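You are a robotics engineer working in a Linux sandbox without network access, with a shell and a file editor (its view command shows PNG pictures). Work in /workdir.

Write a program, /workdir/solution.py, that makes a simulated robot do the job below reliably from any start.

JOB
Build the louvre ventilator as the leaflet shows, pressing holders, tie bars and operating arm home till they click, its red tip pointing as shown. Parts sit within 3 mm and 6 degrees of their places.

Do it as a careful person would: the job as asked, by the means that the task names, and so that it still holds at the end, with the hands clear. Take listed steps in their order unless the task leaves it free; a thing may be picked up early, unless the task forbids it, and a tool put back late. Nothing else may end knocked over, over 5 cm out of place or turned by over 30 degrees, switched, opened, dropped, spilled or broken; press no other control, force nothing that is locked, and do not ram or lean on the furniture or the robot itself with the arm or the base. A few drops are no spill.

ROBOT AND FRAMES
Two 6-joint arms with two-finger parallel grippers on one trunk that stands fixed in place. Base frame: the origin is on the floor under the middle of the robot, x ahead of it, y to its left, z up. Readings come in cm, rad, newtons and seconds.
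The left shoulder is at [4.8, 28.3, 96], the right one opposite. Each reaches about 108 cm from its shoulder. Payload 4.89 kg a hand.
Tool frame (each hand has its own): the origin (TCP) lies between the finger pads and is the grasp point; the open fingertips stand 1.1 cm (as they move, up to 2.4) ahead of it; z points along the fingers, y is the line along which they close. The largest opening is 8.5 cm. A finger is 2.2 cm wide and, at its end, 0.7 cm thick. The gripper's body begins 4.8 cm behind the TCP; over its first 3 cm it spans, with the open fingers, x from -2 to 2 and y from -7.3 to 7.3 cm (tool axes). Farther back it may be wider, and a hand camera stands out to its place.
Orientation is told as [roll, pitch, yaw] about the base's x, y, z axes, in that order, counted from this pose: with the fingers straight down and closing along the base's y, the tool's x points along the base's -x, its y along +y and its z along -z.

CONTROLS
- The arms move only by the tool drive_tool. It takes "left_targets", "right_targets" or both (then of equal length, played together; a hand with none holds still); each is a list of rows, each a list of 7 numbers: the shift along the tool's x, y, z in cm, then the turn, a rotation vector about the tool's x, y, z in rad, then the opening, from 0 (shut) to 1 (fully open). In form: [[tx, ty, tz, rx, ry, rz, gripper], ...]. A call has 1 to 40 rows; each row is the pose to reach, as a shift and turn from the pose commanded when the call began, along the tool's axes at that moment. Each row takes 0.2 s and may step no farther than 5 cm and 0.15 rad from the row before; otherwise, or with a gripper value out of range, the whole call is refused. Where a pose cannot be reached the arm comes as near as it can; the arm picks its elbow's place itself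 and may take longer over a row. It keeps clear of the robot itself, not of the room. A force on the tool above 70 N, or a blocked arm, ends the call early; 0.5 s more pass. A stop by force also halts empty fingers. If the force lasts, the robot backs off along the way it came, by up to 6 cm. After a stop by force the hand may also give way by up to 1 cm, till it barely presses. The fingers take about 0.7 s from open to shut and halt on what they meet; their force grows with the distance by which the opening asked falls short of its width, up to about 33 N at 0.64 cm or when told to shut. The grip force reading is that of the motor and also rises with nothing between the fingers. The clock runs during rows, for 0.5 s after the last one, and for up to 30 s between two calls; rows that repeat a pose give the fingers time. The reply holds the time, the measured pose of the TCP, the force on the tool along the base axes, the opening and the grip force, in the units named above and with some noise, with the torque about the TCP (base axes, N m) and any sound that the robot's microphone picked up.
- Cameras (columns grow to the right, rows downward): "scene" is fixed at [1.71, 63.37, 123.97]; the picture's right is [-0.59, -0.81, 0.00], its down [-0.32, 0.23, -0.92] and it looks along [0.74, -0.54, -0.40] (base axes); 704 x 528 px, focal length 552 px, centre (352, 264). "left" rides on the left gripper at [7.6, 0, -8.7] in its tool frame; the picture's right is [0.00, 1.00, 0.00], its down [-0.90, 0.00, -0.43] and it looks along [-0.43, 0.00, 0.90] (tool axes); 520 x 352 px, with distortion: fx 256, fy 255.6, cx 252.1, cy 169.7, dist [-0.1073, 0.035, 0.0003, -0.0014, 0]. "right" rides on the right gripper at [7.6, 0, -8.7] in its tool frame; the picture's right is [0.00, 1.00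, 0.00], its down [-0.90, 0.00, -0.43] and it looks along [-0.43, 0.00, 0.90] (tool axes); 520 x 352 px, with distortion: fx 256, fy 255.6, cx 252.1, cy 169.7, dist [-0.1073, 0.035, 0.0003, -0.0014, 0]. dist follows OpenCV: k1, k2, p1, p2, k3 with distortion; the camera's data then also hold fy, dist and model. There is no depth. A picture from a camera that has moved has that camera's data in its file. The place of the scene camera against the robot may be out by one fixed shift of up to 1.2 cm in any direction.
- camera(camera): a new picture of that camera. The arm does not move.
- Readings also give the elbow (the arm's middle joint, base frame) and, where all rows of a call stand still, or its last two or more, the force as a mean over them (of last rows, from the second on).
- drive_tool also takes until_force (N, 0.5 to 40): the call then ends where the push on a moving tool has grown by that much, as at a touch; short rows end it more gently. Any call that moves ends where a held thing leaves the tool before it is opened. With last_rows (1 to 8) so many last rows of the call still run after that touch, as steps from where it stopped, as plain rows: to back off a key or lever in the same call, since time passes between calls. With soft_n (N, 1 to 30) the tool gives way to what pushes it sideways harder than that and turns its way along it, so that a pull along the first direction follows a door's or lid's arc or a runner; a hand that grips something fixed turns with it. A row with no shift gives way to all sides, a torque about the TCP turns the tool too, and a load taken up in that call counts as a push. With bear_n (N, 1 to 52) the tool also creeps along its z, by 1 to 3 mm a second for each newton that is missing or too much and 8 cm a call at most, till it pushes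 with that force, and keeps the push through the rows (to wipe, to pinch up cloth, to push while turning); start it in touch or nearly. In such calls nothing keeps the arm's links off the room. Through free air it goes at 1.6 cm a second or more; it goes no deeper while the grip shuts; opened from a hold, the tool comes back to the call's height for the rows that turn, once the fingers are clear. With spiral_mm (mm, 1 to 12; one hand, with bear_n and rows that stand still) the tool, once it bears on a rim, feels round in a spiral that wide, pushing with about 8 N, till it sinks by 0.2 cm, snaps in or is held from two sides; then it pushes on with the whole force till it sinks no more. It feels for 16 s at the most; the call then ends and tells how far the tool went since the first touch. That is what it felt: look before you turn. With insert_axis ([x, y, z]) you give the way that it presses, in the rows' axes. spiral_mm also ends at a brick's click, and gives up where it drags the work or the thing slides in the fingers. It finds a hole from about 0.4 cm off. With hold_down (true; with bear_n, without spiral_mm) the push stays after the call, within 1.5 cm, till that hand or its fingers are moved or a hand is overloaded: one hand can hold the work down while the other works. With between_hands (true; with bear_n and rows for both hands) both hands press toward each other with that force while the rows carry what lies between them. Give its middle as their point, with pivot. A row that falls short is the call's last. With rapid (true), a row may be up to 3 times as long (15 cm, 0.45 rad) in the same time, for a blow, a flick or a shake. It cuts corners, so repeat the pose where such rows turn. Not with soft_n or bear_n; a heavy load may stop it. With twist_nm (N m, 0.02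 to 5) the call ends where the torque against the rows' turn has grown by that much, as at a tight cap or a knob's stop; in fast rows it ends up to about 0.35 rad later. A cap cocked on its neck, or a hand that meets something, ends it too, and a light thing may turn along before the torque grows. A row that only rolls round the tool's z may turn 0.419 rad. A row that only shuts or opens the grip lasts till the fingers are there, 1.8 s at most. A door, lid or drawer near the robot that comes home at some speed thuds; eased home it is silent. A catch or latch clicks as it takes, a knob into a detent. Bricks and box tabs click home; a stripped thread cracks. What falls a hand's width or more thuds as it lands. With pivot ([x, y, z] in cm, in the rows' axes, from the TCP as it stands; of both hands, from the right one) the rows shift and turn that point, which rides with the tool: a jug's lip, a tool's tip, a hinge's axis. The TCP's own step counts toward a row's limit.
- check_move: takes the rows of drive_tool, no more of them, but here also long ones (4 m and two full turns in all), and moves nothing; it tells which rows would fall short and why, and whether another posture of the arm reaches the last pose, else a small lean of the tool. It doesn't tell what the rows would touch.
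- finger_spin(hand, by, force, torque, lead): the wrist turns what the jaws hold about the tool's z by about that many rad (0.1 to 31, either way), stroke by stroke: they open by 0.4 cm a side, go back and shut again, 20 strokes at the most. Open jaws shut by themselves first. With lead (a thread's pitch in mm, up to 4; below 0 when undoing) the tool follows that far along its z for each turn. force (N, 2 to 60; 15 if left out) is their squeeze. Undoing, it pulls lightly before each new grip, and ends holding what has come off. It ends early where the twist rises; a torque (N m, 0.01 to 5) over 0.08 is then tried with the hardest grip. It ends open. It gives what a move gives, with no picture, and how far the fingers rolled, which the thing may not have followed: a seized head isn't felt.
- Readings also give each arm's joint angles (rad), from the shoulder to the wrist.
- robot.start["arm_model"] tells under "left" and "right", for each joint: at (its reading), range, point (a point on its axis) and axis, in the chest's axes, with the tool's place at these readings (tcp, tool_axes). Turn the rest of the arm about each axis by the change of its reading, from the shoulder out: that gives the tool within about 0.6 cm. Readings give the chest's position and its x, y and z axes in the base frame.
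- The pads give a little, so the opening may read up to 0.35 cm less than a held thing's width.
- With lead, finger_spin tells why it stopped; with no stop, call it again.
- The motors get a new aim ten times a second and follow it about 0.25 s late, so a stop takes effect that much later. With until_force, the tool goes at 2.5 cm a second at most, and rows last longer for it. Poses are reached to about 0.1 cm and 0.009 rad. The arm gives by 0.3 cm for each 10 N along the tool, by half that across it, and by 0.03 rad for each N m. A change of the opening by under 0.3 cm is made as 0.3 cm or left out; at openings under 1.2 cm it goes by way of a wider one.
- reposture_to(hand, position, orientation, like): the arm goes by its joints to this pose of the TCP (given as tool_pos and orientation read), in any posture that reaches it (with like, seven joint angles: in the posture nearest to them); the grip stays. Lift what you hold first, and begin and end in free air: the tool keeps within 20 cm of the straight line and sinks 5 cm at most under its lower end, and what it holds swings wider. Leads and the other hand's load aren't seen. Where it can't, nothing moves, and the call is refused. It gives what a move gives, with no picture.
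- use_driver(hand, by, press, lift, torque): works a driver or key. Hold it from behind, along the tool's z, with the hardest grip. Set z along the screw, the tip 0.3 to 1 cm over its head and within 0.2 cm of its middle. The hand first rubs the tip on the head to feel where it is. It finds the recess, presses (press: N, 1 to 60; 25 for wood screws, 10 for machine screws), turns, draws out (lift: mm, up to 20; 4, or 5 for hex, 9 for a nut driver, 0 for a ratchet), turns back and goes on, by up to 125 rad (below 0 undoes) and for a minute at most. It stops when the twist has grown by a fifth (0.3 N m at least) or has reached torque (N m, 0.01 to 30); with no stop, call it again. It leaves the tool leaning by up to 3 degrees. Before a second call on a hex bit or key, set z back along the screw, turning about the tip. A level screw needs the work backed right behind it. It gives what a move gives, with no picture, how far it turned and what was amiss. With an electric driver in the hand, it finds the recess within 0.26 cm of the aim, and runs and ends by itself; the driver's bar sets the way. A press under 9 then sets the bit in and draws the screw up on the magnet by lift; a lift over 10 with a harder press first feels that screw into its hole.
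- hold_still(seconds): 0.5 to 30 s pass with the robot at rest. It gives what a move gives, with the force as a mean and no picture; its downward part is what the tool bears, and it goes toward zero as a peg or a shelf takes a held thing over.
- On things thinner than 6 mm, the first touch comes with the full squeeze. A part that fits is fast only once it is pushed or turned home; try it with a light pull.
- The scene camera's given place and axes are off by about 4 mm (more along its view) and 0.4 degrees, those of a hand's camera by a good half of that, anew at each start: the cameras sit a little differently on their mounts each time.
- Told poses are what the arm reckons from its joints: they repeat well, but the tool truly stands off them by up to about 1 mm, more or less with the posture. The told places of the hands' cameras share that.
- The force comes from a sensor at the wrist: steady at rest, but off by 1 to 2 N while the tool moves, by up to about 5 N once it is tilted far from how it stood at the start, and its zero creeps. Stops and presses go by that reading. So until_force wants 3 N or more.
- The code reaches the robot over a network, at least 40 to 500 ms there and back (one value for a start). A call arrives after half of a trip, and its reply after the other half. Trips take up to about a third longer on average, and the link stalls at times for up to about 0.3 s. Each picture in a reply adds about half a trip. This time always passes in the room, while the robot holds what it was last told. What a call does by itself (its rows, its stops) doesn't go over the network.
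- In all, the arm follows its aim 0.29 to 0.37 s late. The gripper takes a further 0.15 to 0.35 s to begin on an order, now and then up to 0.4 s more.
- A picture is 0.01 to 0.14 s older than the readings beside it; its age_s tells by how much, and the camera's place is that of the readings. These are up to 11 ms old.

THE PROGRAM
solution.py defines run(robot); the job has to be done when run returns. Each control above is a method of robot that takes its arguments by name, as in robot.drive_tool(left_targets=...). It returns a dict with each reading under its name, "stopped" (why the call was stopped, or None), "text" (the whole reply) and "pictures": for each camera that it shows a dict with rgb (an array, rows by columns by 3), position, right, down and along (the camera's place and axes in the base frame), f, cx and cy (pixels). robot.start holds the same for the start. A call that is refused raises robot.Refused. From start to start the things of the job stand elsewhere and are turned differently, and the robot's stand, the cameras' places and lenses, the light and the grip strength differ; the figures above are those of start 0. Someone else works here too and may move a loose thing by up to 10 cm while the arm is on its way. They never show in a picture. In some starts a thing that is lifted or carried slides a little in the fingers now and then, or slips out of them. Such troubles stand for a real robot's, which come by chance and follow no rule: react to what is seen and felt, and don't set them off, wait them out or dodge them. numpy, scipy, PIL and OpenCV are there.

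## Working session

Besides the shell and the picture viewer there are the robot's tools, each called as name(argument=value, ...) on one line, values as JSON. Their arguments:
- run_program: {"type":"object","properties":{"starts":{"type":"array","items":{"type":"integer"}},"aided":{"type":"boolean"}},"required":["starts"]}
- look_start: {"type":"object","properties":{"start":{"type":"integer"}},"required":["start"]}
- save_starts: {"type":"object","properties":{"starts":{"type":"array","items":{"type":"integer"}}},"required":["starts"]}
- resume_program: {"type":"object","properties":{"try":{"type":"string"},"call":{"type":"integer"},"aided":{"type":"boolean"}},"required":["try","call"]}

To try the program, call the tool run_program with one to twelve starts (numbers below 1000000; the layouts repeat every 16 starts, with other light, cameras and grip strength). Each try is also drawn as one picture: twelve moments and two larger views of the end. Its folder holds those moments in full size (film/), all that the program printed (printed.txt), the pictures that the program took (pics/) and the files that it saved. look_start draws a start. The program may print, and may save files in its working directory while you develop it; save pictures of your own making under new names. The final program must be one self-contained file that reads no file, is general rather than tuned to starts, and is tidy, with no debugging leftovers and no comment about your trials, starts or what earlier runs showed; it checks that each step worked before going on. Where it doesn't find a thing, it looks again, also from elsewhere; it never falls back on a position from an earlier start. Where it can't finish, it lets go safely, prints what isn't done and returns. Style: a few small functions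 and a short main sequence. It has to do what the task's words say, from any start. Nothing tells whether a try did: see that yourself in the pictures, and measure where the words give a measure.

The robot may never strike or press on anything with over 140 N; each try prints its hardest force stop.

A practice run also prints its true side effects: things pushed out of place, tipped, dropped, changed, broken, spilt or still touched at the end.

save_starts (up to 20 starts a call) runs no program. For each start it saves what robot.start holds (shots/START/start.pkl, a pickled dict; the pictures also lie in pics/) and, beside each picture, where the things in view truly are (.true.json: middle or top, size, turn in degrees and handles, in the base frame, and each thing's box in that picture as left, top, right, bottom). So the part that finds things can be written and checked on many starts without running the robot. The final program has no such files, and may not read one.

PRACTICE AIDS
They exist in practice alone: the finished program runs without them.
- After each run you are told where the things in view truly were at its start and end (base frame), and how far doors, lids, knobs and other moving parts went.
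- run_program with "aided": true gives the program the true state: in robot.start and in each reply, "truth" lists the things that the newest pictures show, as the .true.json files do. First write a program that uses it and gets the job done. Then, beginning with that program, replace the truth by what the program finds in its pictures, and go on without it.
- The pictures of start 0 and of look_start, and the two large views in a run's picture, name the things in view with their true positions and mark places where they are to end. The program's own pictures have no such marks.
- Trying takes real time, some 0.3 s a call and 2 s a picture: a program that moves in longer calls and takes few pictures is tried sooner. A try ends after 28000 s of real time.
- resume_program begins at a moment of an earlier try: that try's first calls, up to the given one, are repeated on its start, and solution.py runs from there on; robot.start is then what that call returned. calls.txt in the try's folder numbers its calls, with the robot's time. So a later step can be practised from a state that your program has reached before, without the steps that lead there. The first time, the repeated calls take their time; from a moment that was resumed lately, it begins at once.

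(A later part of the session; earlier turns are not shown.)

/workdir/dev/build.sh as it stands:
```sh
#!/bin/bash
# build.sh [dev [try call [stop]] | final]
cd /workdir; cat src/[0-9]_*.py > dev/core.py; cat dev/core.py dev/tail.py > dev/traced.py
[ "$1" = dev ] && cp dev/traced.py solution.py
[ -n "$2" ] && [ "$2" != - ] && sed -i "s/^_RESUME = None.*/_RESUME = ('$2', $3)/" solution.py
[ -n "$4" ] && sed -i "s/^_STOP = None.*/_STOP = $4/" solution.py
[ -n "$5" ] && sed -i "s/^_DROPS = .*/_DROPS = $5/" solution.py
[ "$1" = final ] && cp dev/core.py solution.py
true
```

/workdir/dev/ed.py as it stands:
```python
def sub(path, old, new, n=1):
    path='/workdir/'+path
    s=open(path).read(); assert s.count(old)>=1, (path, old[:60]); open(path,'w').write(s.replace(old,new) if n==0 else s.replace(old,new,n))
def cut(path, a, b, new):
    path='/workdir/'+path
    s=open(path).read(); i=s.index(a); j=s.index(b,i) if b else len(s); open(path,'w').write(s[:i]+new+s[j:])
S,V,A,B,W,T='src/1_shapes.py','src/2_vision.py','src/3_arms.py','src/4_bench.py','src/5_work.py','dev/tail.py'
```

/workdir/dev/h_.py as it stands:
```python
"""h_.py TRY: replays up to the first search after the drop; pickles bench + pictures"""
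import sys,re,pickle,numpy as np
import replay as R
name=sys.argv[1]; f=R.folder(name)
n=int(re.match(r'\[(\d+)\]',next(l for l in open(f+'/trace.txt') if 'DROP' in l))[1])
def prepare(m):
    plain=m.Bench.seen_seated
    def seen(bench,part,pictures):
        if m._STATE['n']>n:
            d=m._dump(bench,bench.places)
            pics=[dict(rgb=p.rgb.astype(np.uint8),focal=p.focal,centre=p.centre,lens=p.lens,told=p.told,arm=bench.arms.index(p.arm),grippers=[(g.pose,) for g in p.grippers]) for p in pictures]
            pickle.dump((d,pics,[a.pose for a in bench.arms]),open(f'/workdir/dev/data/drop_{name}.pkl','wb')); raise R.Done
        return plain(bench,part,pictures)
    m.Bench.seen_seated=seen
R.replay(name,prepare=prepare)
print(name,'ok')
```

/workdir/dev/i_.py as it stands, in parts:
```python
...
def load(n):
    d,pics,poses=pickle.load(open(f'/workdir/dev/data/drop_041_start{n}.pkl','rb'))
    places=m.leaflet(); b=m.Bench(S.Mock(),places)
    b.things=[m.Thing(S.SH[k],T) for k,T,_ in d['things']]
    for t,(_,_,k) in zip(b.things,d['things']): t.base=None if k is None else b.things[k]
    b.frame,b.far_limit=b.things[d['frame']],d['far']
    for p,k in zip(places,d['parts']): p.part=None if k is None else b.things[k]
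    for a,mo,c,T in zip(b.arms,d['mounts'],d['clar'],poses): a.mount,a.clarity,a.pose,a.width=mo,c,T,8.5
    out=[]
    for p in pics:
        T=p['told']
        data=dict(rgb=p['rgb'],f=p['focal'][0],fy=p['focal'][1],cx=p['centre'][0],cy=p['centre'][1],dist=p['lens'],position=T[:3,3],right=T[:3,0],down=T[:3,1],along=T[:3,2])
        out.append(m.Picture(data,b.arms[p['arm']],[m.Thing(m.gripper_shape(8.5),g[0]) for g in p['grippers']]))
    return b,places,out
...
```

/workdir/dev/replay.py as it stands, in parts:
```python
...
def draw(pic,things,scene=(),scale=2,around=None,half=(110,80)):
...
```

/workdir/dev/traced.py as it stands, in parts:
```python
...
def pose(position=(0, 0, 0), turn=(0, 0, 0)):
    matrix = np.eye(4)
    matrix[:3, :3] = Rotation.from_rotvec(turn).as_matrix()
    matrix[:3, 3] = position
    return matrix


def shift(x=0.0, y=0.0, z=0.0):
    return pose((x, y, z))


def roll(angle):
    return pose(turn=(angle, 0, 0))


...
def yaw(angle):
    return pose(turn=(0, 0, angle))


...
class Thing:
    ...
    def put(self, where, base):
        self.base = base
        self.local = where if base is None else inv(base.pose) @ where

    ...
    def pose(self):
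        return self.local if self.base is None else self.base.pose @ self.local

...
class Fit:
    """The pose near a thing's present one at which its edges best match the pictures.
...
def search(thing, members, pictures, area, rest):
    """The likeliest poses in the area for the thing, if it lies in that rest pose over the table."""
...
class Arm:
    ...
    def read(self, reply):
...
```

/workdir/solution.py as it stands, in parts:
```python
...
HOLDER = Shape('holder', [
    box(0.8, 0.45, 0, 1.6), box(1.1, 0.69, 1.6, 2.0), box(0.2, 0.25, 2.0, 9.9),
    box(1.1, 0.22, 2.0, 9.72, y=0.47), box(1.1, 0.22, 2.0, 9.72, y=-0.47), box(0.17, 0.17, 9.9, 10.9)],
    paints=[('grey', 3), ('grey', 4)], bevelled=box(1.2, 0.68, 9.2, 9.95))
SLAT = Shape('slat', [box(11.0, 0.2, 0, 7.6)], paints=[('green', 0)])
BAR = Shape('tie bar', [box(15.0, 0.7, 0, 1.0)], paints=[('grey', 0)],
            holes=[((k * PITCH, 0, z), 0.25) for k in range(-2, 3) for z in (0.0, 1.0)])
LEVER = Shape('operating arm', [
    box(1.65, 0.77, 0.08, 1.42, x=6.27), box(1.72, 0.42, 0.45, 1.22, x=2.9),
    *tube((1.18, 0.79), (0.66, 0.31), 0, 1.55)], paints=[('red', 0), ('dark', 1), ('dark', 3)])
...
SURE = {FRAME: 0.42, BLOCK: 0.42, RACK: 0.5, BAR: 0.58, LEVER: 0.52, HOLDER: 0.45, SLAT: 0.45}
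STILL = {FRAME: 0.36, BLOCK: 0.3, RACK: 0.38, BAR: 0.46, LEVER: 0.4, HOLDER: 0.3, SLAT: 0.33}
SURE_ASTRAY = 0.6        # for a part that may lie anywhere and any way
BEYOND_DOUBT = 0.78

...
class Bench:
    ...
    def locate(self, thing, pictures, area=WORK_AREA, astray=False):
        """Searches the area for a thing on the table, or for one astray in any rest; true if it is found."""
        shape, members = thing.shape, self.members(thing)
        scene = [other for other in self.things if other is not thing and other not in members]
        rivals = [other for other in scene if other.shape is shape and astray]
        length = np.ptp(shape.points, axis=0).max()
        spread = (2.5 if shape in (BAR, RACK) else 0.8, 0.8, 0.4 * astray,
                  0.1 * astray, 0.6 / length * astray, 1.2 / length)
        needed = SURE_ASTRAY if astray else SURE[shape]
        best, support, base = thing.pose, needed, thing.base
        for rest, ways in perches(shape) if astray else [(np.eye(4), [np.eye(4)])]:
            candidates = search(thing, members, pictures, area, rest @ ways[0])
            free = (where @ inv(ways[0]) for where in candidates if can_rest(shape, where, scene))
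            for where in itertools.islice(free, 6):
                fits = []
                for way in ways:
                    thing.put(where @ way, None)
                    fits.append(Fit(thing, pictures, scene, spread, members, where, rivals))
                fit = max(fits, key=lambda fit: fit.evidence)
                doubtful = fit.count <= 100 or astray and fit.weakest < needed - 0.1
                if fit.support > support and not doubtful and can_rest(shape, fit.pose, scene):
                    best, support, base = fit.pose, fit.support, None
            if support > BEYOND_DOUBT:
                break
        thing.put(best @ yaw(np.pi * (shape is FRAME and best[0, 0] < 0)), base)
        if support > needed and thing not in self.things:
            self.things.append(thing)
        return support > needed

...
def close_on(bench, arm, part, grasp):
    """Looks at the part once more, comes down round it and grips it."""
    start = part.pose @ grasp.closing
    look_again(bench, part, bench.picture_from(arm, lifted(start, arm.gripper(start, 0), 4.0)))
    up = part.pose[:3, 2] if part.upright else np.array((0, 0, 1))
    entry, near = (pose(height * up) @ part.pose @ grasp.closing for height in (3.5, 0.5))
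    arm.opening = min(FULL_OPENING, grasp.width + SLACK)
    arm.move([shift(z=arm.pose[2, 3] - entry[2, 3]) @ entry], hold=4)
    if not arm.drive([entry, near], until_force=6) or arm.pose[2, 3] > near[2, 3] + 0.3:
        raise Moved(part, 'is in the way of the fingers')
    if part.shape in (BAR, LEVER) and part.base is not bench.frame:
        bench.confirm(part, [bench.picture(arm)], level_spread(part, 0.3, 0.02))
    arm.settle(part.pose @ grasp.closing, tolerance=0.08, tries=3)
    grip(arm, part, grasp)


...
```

```bash
cd /workdir && python - <<'EOF'
import glob,re,collections
C=collections.Counter(); tries=0
for f in sorted(glob.glob('runs/03[3-9]_*/trace.txt')+glob.glob('runs/04*_*/trace.txt')):
    L=open(f).read().splitlines(); tries+=1
    for i,l in enumerate(L):
        m=re.match(r'\[(\d+)\] !! drive Moved the (.*) has slipped',l)
        if m:
            ctx=L[i+1].split()[2]
            C[m[2],ctx]+=1
            if m[2]=='operating arm':
                loc=next((x for x in L[i:] if ' locate operating arm' in x),'')
                ss=next((x for x in L[i:] if 'seen_seated' in x),'')
                ch=next((x for x in reversed(L[:i]) if 'choose' in x),'')
                print(f[5:16],ctx,'| from',re.search(r'array\(\[(.*?)\]',ch)[1][:22],'| slip at',ss[ss.find('[',3):][:24],'| found',loc[loc.find('arm')+4:][:60])
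print(tries,C)
EOF
```

```text
040_start55 take | from  63.68, -30.36,  74.   | slip at [ 63.83 -30.38  84.16    | found False [ 63.83 -30.38  84.16   0.11   0.04 -69.61] 3.7s
040_start63 fill | from  74.83, -23.85,  74.   | slip at [ 75.67 -20.21  87.03  - | found True [ 74.35 -20.73  74.88 -23.74  84.86 105.79] 6.3s
040_start64 take | from  58.39, -13.83,  74.   | slip at [ 58.47 -13.76  80.57  - | found True [ 58.44 -14.01  73.98  -0.34  -1.55  79.28] 7.2s
040_start64 take | from  58.44, -14.01,  73.98 | slip at [ 58.48 -13.9   86.98  - | found True [ 55.36 -21.11  74.74  41.66  79.5   62.93] 7.8s
040_start66 take | from   66.2 ,  -23.19,   74 | slip at [  66.27  -23.27   86.98 | found True [  66.18  -23.56   73.84   -1.29   -0.93 -112.58] 7.2s
040_start69 take | from  61.83, -24.89,  74.   | slip at [ 61.82 -24.96  81.98  - | found True [ 62.11 -24.39  74.01  -0.58  -0.03 -75.17] 0.5s
041_start75 take | from  82.15, -34.54,  76.1  | slip at [ 82.01 -34.68  85.09  - | found True [ 84.76 -33.64  76.08  -0.01   0.76 136.74] 7.2s
042_start78 take | from  64.62, -25.6 ,  74.   | slip at [ 69.14 -25.62  77.03  - | found True [ 64.78 -25.76  74.09  -0.22  -0.3  138.94] 11.0s
042_start78 take | from  79.47, -20.12,  77.7  | slip at [ 79.49 -20.04  90.59 -8 | found True [ 78.66 -22.1   77.31 -28.61  85.95 104.57] 13.4s
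042_start85 take | from  69.56, -22.47,  73.95 | slip at [ 73.53 -22.67  83.56  - | found True [ 67.16 -21.49  73.99  -0.43  -0.97 -82.07] 0.2s
042_start85 take | from  67.16, -21.49,  73.99 | slip at [ 73.21 -21.67  81.98  - | found True [ 70.69 -21.81  74.06  -1.22  -0.75 -91.46] 8.8s
67 Counter({('operating arm', 'take'): 10, ('tie bar', 'take'): 8, ('slat', 'take'): 7, ('tie bar', 'fill'): 1, ('operating arm', 'fill'): 1, ('tie bar', 'set_down'): 1})
```

```bash
cd /workdir/dev && cat replay.py; (python h_.py 042_start73 > /tmp/a.txt 2>&1 &); timeout 560 python h_.py 042_start82; sleep 20; cat /tmp/a.txt
```

```text
"""replay.py TRY: runs the try's own solution.py (or traced.py) against its recorded replies"""
import pickle,glob,sys,os,re,cv2,numpy as np,importlib.util
class Done(BaseException): pass
class Replay:
    replay=True
    class Refused(Exception): pass
    def __init__(s,folder,stop=None):
        s.start,s.rec=pickle.load(open(folder+'/record.pkl','rb')); s.k=0; s.stop=stop
        s.files=[f for f in sorted(glob.glob(folder+'/pics/*.png'),key=lambda f:int(os.path.basename(f).split('_')[0])) if not os.path.basename(f).startswith('000')]
        n=sum(r[0]=='camera' for r in s.rec); s.files=s.files[len(s.files)-n:]; s.p=0
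    def __getattr__(s,name):
        def call(**kw):
            if s.k>=len(s.rec) or s.k==s.stop: raise Done
            n,k,r=s.rec[s.k]; s.k+=1
            if n!=name: print('DESYNC',s.k,n,name); raise Done
            r=dict(r)
            if name=='camera':
                r['pictures']={c:dict(v,rgb=cv2.imread(s.files[s.p])[...,::-1].copy()) for c,v in r['pictures'].items()}; s.p+=1
            return r
        return call
def folder(name): return glob.glob(f'/workdir/runs/{name}*')[-1]
def module(path):
    spec=importlib.util.spec_from_file_location('sol',path); m=importlib.util.module_from_spec(spec); spec.loader.exec_module(m); return m
def replay(name,hook=None,own=True,stop=None,prepare=None):
    f=folder(name); m=module(f+'/solution.py' if own else '/workdir/dev/traced.py')
    if not own: m._RESUME=module(f+'/solution.py')._RESUME
    if hook: m._HOOKS.append(lambda *a: hook(m,*a))
    if prepare: prepare(m)
    os.chdir('/tmp')
    try: m.run(Replay(f,None if stop is None else stop-(m._RESUME[1] if getattr(m,"_RESUME",0) else 0)))
    except Done: pass
    return m
def draw(pic,things,scene=(),scale=2,around=None,half=(110,80)):
    rgb=pic.rgb*(170/np.percentile(pic.rgb,92))
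    im=cv2.resize(np.clip(rgb,0,255).astype(np.uint8),None,fx=scale,fy=scale,interpolation=cv2.INTER_CUBIC)
    for t in things:
        X=t.outline; v=pic.shows(X,{*things,*scene})
        for a in pic.project(X[v]): cv2.circle(im,tuple(np.round((a+.5)*scale-.5).astype(int).tolist()),1,(0,255,0),-1)
    if around is not None:
        c=np.clip(pic.project(np.array([around]))[0],half,(520-half[0],352-half[1])).astype(int)
        im=im[(c[1]-half[1])*scale:(c[1]+half[1])*scale,(c[0]-half[0])*scale:(c[0]+half[0])*scale]
    return im[::-1,::-1].copy()
if __name__=='__main__':
    # replay.py TRY shape call[,call..] [scale]: draws the last fit of that shape at these calls
    from show import montage
    calls=list(map(int,sys.argv[3].split(','))); scale=int(sys.argv[4]) if len(sys.argv)>4 else 3; ims={}
    def hook(m,fit,thing,pictures,scene,members):
        if m._STATE['n'] in calls and thing.shape.name.startswith(sys.argv[2]):
            old=thing.local; thing.put(fit.pose,thing.base)
            ims[m._STATE['n']]=[draw(p,[thing,*members],scene,scale,thing.middle if scale>1 else None,(330//scale,240//scale)) for p in pictures][:4]
            thing.local=old
    replay(sys.argv[1],hook,stop=max(calls))
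    montage([i for v in ims.values() for i in v],2,1,'/workdir/view/a.png')
Trouble: the operating arm was dropped on purpose.
calls 658 t 1362 real 59 cpu 57
042_start82 ok
Trouble: the slat has slipped out of the fingers.
Trouble: the operating arm was dropped on purpose.
calls 680 t 1422 real 63 cpu 62
042_start73 ok
```

```bash
cd /workdir/dev && sed -i "s#drop_041_start{n}.pkl#drop_{n if \"_\" in n else \"041_start\"+n}.pkl#" i_.py && cat > m_.py <<'EOF'
import sys,pickle,time,numpy as np, core as m, state as S
from i_ import load
import replay as R, cv2
b,places,pics=load('042_start73')
lever=next(t for t in b.things if t.shape is m.LEVER)
scene=[t for t in b.things if t is not lever]
T=m.pose((70.16,-26.41,77.49))@m.pose(turn=np.radians((-65.36,70.93,0)))@m.yaw(np.radians(124.08))
mid=m.shift(3.37,0,0.77)
best=None
for a in range(-60,61,15):
    W=T@mid@m.roll(np.radians(a))@m.inv(mid)
    lever.put(W,None)
    f=m.Fit(lever,pics,scene,(0.8,0.8,0.4,0.1,0.07,0.13),(),W@mid)
    print(a,'n',f.count,'s %.2f w %.2f e %.0f'%(f.support,f.weakest,f.evidence),f.pose[:3,3],f.pose[2,:3])
    if best is None or f.evidence>best.evidence: best=f
lever.put(best.pose,None)
cv2.imwrite('/workdir/view/a.png',np.hstack([R.draw(p,[lever],scene,5,lever.middle,(50,50)) for p in pics])[...,::-1])
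EOF
python m_.py
```

```text
-60 n 467 s 0.44 w 0.35 e 64 [ 70.5  -26.44  76.76] [-0.26  0.49  0.83]
-45 n 465 s 0.39 w 0.30 e 44 [ 70.51 -26.4   76.83] [-0.22  0.76  0.61]
-30 n 451 s 0.42 w 0.38 e 54 [ 70.59 -26.35  76.72] [-0.15  0.94  0.31]
-15 n 376 s 0.46 w 0.39 e 61 [ 70.45 -26.37  77.14] [-0.18  0.97  0.14]
0 n 371 s 0.50 w 0.44 e 74 [ 70.23 -26.47  77.34] [-0.18  0.97 -0.16]
15 n 436 s 0.46 w 0.43 e 70 [ 70.22 -26.46  77.52] [-0.13  0.95 -0.3 ]
30 n 465 s 0.40 w 0.30 e 45 [ 70.26 -26.36  77.69] [-0.21  0.83 -0.52]
45 n 476 s 0.39 w 0.29 e 42 [ 70.46 -26.21  77.83] [-0.09  0.6  -0.8 ]
60 n 476 s 0.42 w 0.37 e 58 [ 70.54 -26.08  77.97] [-0.1   0.4  -0.91]
```

View /workdir/view/a.png

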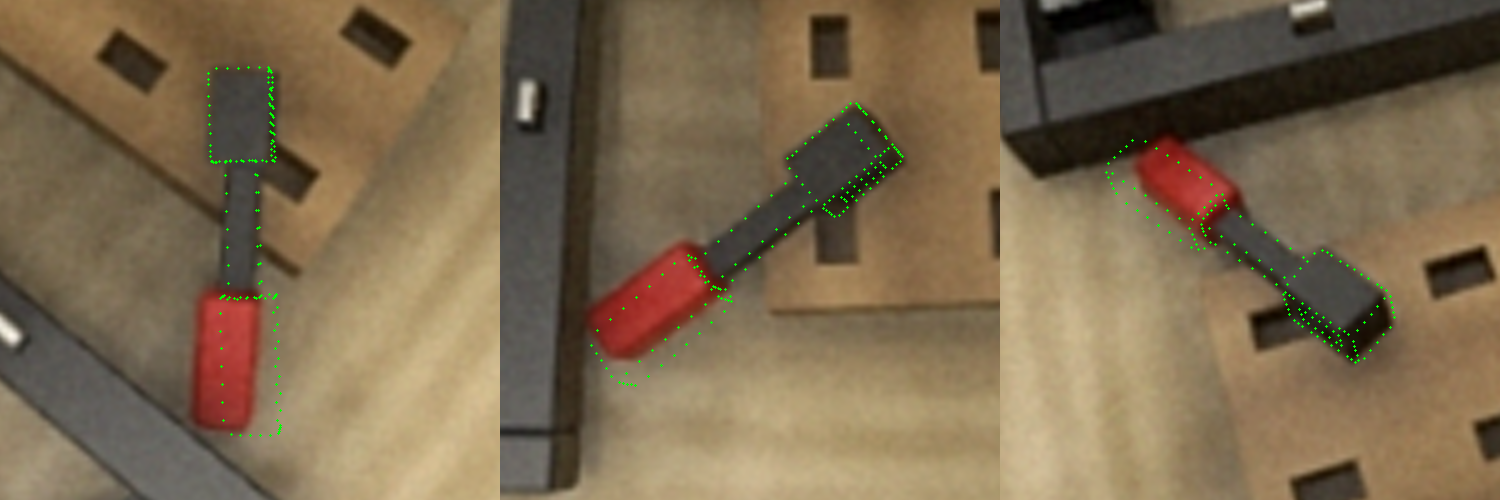

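```bash
cd /workdir/dev && cat > m_.py <<'EOF'
import sys,pickle,time,numpy as np, core as m, state as S
from i_ import load
import replay as R, cv2
b,places,pics=load('042_start73')
lever=next(t for t in b.things if t.shape is m.LEVER)
scene=[t for t in b.things if t is not lever]
T=m.pose((70.16,-26.41,77.49))@m.pose(turn=np.radians((-65.36,70.93,0)))@m.yaw(np.radians(124.08))
mid=m.shift(3.37,0,0.77)
best=None
rng=np.random.default_rng(0); out=[]
for k in range(150):
    a=rng.uniform(-40,40)
    W=m.pose(rng.normal(0,.2,3))@T@mid@m.pose(turn=(np.radians(a),*rng.normal(0,.07,2)))@m.inv(mid)
    lever.put(W,None)
    f=m.Fit(lever,pics,scene,(0.6,0.6,0.6,0.1,0.1,0.1),(),W@mid)
    out.append(f)
out.sort(key=lambda f:-f.support)
for f in out[:6]: print('n',f.count,'s %.2f w %.2f e %.0f'%(f.support,f.weakest,f.evidence),f.pose[:3,3],f.pose[2,:3])
rows=[]
for W in (T,out[0].pose):
    lever.put(W,None)
    rows.append(np.hstack([R.draw(p,[lever],scene,5,lever.middle,(50,50)) for p in pics])[...,::-1])
print(T[2,:3],[a.clarity for a in b.arms])
cv2.imwrite('/workdir/view/a.png',np.vstack(rows))
EOF
python m_.py
```

```text
n 428 s 0.64 w 0.64 e 147 [ 70.11 -26.4   77.7 ] [-0.3   0.94 -0.14]
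n 428 s 0.64 w 0.63 e 147 [ 70.11 -26.41  77.7 ] [-0.3   0.94 -0.14]
n 427 s 0.64 w 0.62 e 144 [ 70.11 -26.41  77.73] [-0.29  0.95 -0.14]
n 423 s 0.63 w 0.62 e 140 [ 70.11 -26.41  77.7 ] [-0.28  0.95 -0.15]
n 415 s 0.63 w 0.61 e 137 [ 70.11 -26.41  77.7 ] [-0.27  0.95 -0.14]
n 446 s 0.63 w 0.62 e 147 [ 70.13 -26.38  77.62] [-0.3   0.93 -0.22]
[-0.15  0.98 -0.11] [np.float64(0.8895355742611568), np.float64(1.0)]
```

View /workdir/view/a.png

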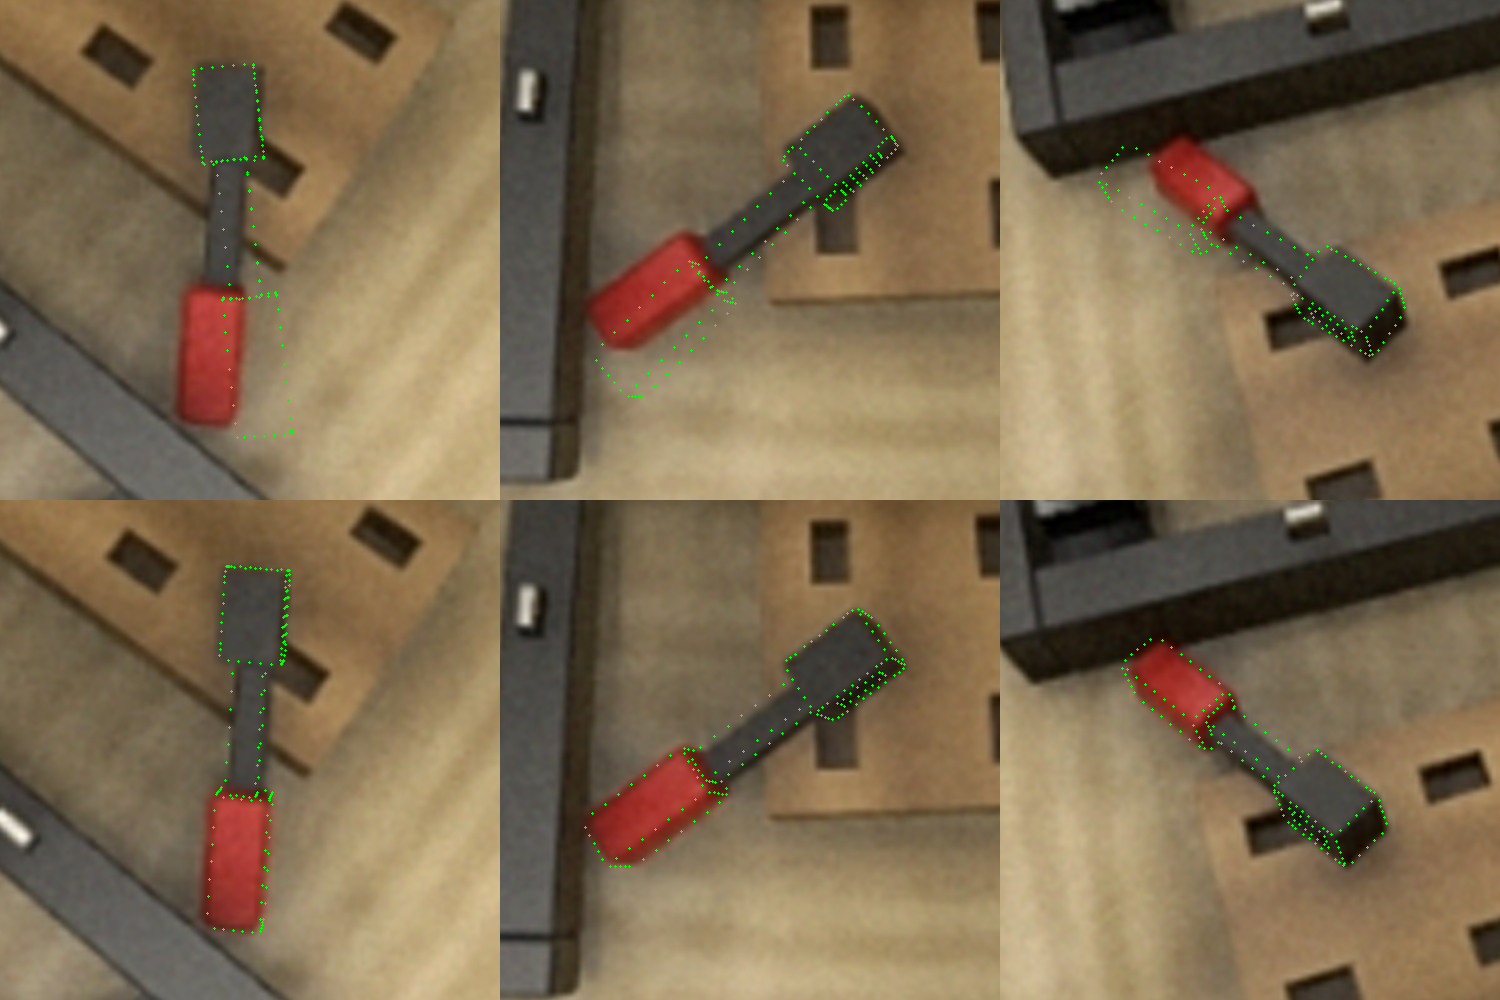

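```bash
cd /workdir/dev && python - <<'EOF'
from ed import *
sub(B,"""SURE_ASTRAY = 0.6        # for a part that may lie anywhere and any way
""","""SURE_ASTRAY = {BAR: 0.6, LEVER: 0.56, HOLDER: 0.6, SLAT: 0.6}      # for a part that may lie anywhere and any way
""")
sub(B,"needed = SURE_ASTRAY if astray else SURE[shape]","needed = (SURE_ASTRAY if astray else SURE)[shape]")
sub(W,"    if part.shape in (BAR, LEVER) and part.base is not bench.frame:\n","    if part.shape in (BAR, LEVER) and part.upright and part.base is not bench.frame:\n")
import pickle
p='/workdir/runs/042_start73/states.pkl'
D=pickle.load(open(p,'rb')); D[680]=pickle.load(open('data/drop_042_start73.pkl','rb'))[0]; pickle.dump(D,open(p,'wb'))
EOF
./build.sh dev 042_start73 680; grep -n "^_DROPS\|^_STOP\|^_RESUME" ../solution.py; sed -n '676,684p' ../runs/042_start73/calls.txt | cut -c1-150
```

```text
1666:_RESUME = ('042_start73', 680)
1667:_STOP = None  # STOP
1668:_DROPS = []  # DROPS
676 1413.8 s camera
677 1417.2 s drive_tool
678 1417.5 s camera
679 1421.7 s drive_tool
680 1421.9 s camera
681 1443.4 s drive_tool
682 1443.6 s camera
683 1446.6 s drive_tool
684 1446.8 s camera
```

resume_program(try="042_start73", call=680, aided=true)

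```text
start 73: the program ran to its end; ended at 1783 s after 138 calls; force stops 0; side effects: none; picture: runs/043_start73/film.png
truly, at the start (base frame, cm): frosted slat middle [69.6, 43.1, 78.6], turned -84.0 degrees; frosted slat middle [70.0, 39.1, 78.6], turned -84.0 degrees; frosted slat middle [70.5, 35.1, 78.6], turned -84.0 degrees; frosted slat middle [70.9, 31.2, 78.6], turned -84.0 degrees; frosted slat middle [71.3, 27.2, 78.6], turned -84.0 degrees; blade holder middle [69.2, -25.8, 80.0], turned -88.0 degrees; blade holder middle [69.4, -30.4, 80.0], turned -88.0 degrees; blade holder middle [74.2, -25.7, 80.0], turned -88.0 degrees; blade holder middle [74.4, -30.3, 80.0], turned -88.0 degrees; blade holder middle [79.2, -25.5, 80.0], turned -88.0 degrees; blade holder middle [79.4, -30.1, 80.0], turned -88.0 degrees; blade holder middle [84.2, -25.4, 80.0], turned -88.0 degrees; blade holder middle [84.4, -30.0, 80.0], turned -88.0 degrees; blade holder middle [89.2, -25.2, 80.0], turned -88.0 degrees; blade holder middle [89.4, -29.8, 80.0], turned -88.0 degrees; tie bar middle [75.3, -46.0, 74.5], turned -45.0 degrees
truly, at the end (base frame, cm): frosted slat middle [77.1, 13.4, 80.4], turned -90.0 degrees; frosted slat middle [77.1, 6.7, 80.4], turned -90.0 degrees; frosted slat middle [77.0, 0.0, 80.4], turned -90.0 degrees; frosted slat middle [77.0, -6.6, 80.4], turned -90.0 degrees; frosted slat middle [77.1, -13.4, 80.4], turned -90.0 degrees; blade holder middle [88.3, 13.4, 80.1], turned -90.0 degrees; blade holder middle [88.3, 6.7, 80.1], turned -91.0 degrees; blade holder middle [88.3, -6.7, 80.1], turned -90.0 degrees; blade holder middle [88.3, 0.0, 80.1], turned -90.0 degrees; blade holder middle [65.8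, 13.4, 80.1], turned -90.0 degrees; blade holder middle [88.4, -13.4, 80.1], turned -90.0 degrees; blade holder middle [65.8, 0.0, 80.1], turned -90.0 degrees; blade holder middle [65.8, 6.7, 80.1], turned -90.0 degrees; blade holder middle [65.7, -13.4, 80.1], turned -90.0 degrees; blade holder middle [65.8, -6.7, 80.1], turned -90.0 degrees; tie bar middle [88.3, 0.0, 84.9], turned 90.0 degrees
Trouble: the operating arm is not where it was.
Trouble: the operating arm goes in without a click; it may be upside down.
calls 818 t 1783 real 342 cpu 24
```

```bash
cd /workdir && grep -E "locate|!!|FILLED|TEXT|is_seated|lay_aside|pass_over|set_down" runs/043_start73/trace.txt | cut -c1-160; cp -r src dev/src_v6; dev/build.sh final; cp solution.py dev/final_v3.py; wc -l solution.py; awk 'length>120' solution.py; grep -nE "DEV|_log|pickle|open\(|truth|print\(" solution.py; python -m pyflakes solution.py 2>&1 | head; python -c "import solution; print('ok')"
```

```text
[682] !! take Moved the operating arm is not where it was
[682] !! fill Moved the operating arm is not where it was
[689]  locate operating arm True [ 70.08 -26.4   77.66 -65.19  69.77 123.81] 12.7s
[708]  pass_over  0.1s
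[715]  set_down  0.1s
[753]  is_seated True 0.0s
[768]  set_down  0.2s
[768]  lay_aside  0.9s
[768] !! fill Trouble the operating arm goes in without a click; it may be upside down
[789]  pass_over  0.2s
[810]    TEXT heard: snap
[815]  is_seated True 0.0s
[815] FILLED operating arm [ 72.   -17.91  77.67  -0.    -0.6   -0.26] t 1769
1550 solution.py
1530:            print(f'Trouble: {trouble}.')
1544:        print(f'Stopped: {trouble}. Not done:', ', '.join(place.name for place in bench.places if not place.part))
python3.13: No module named pyflakes
ok
```

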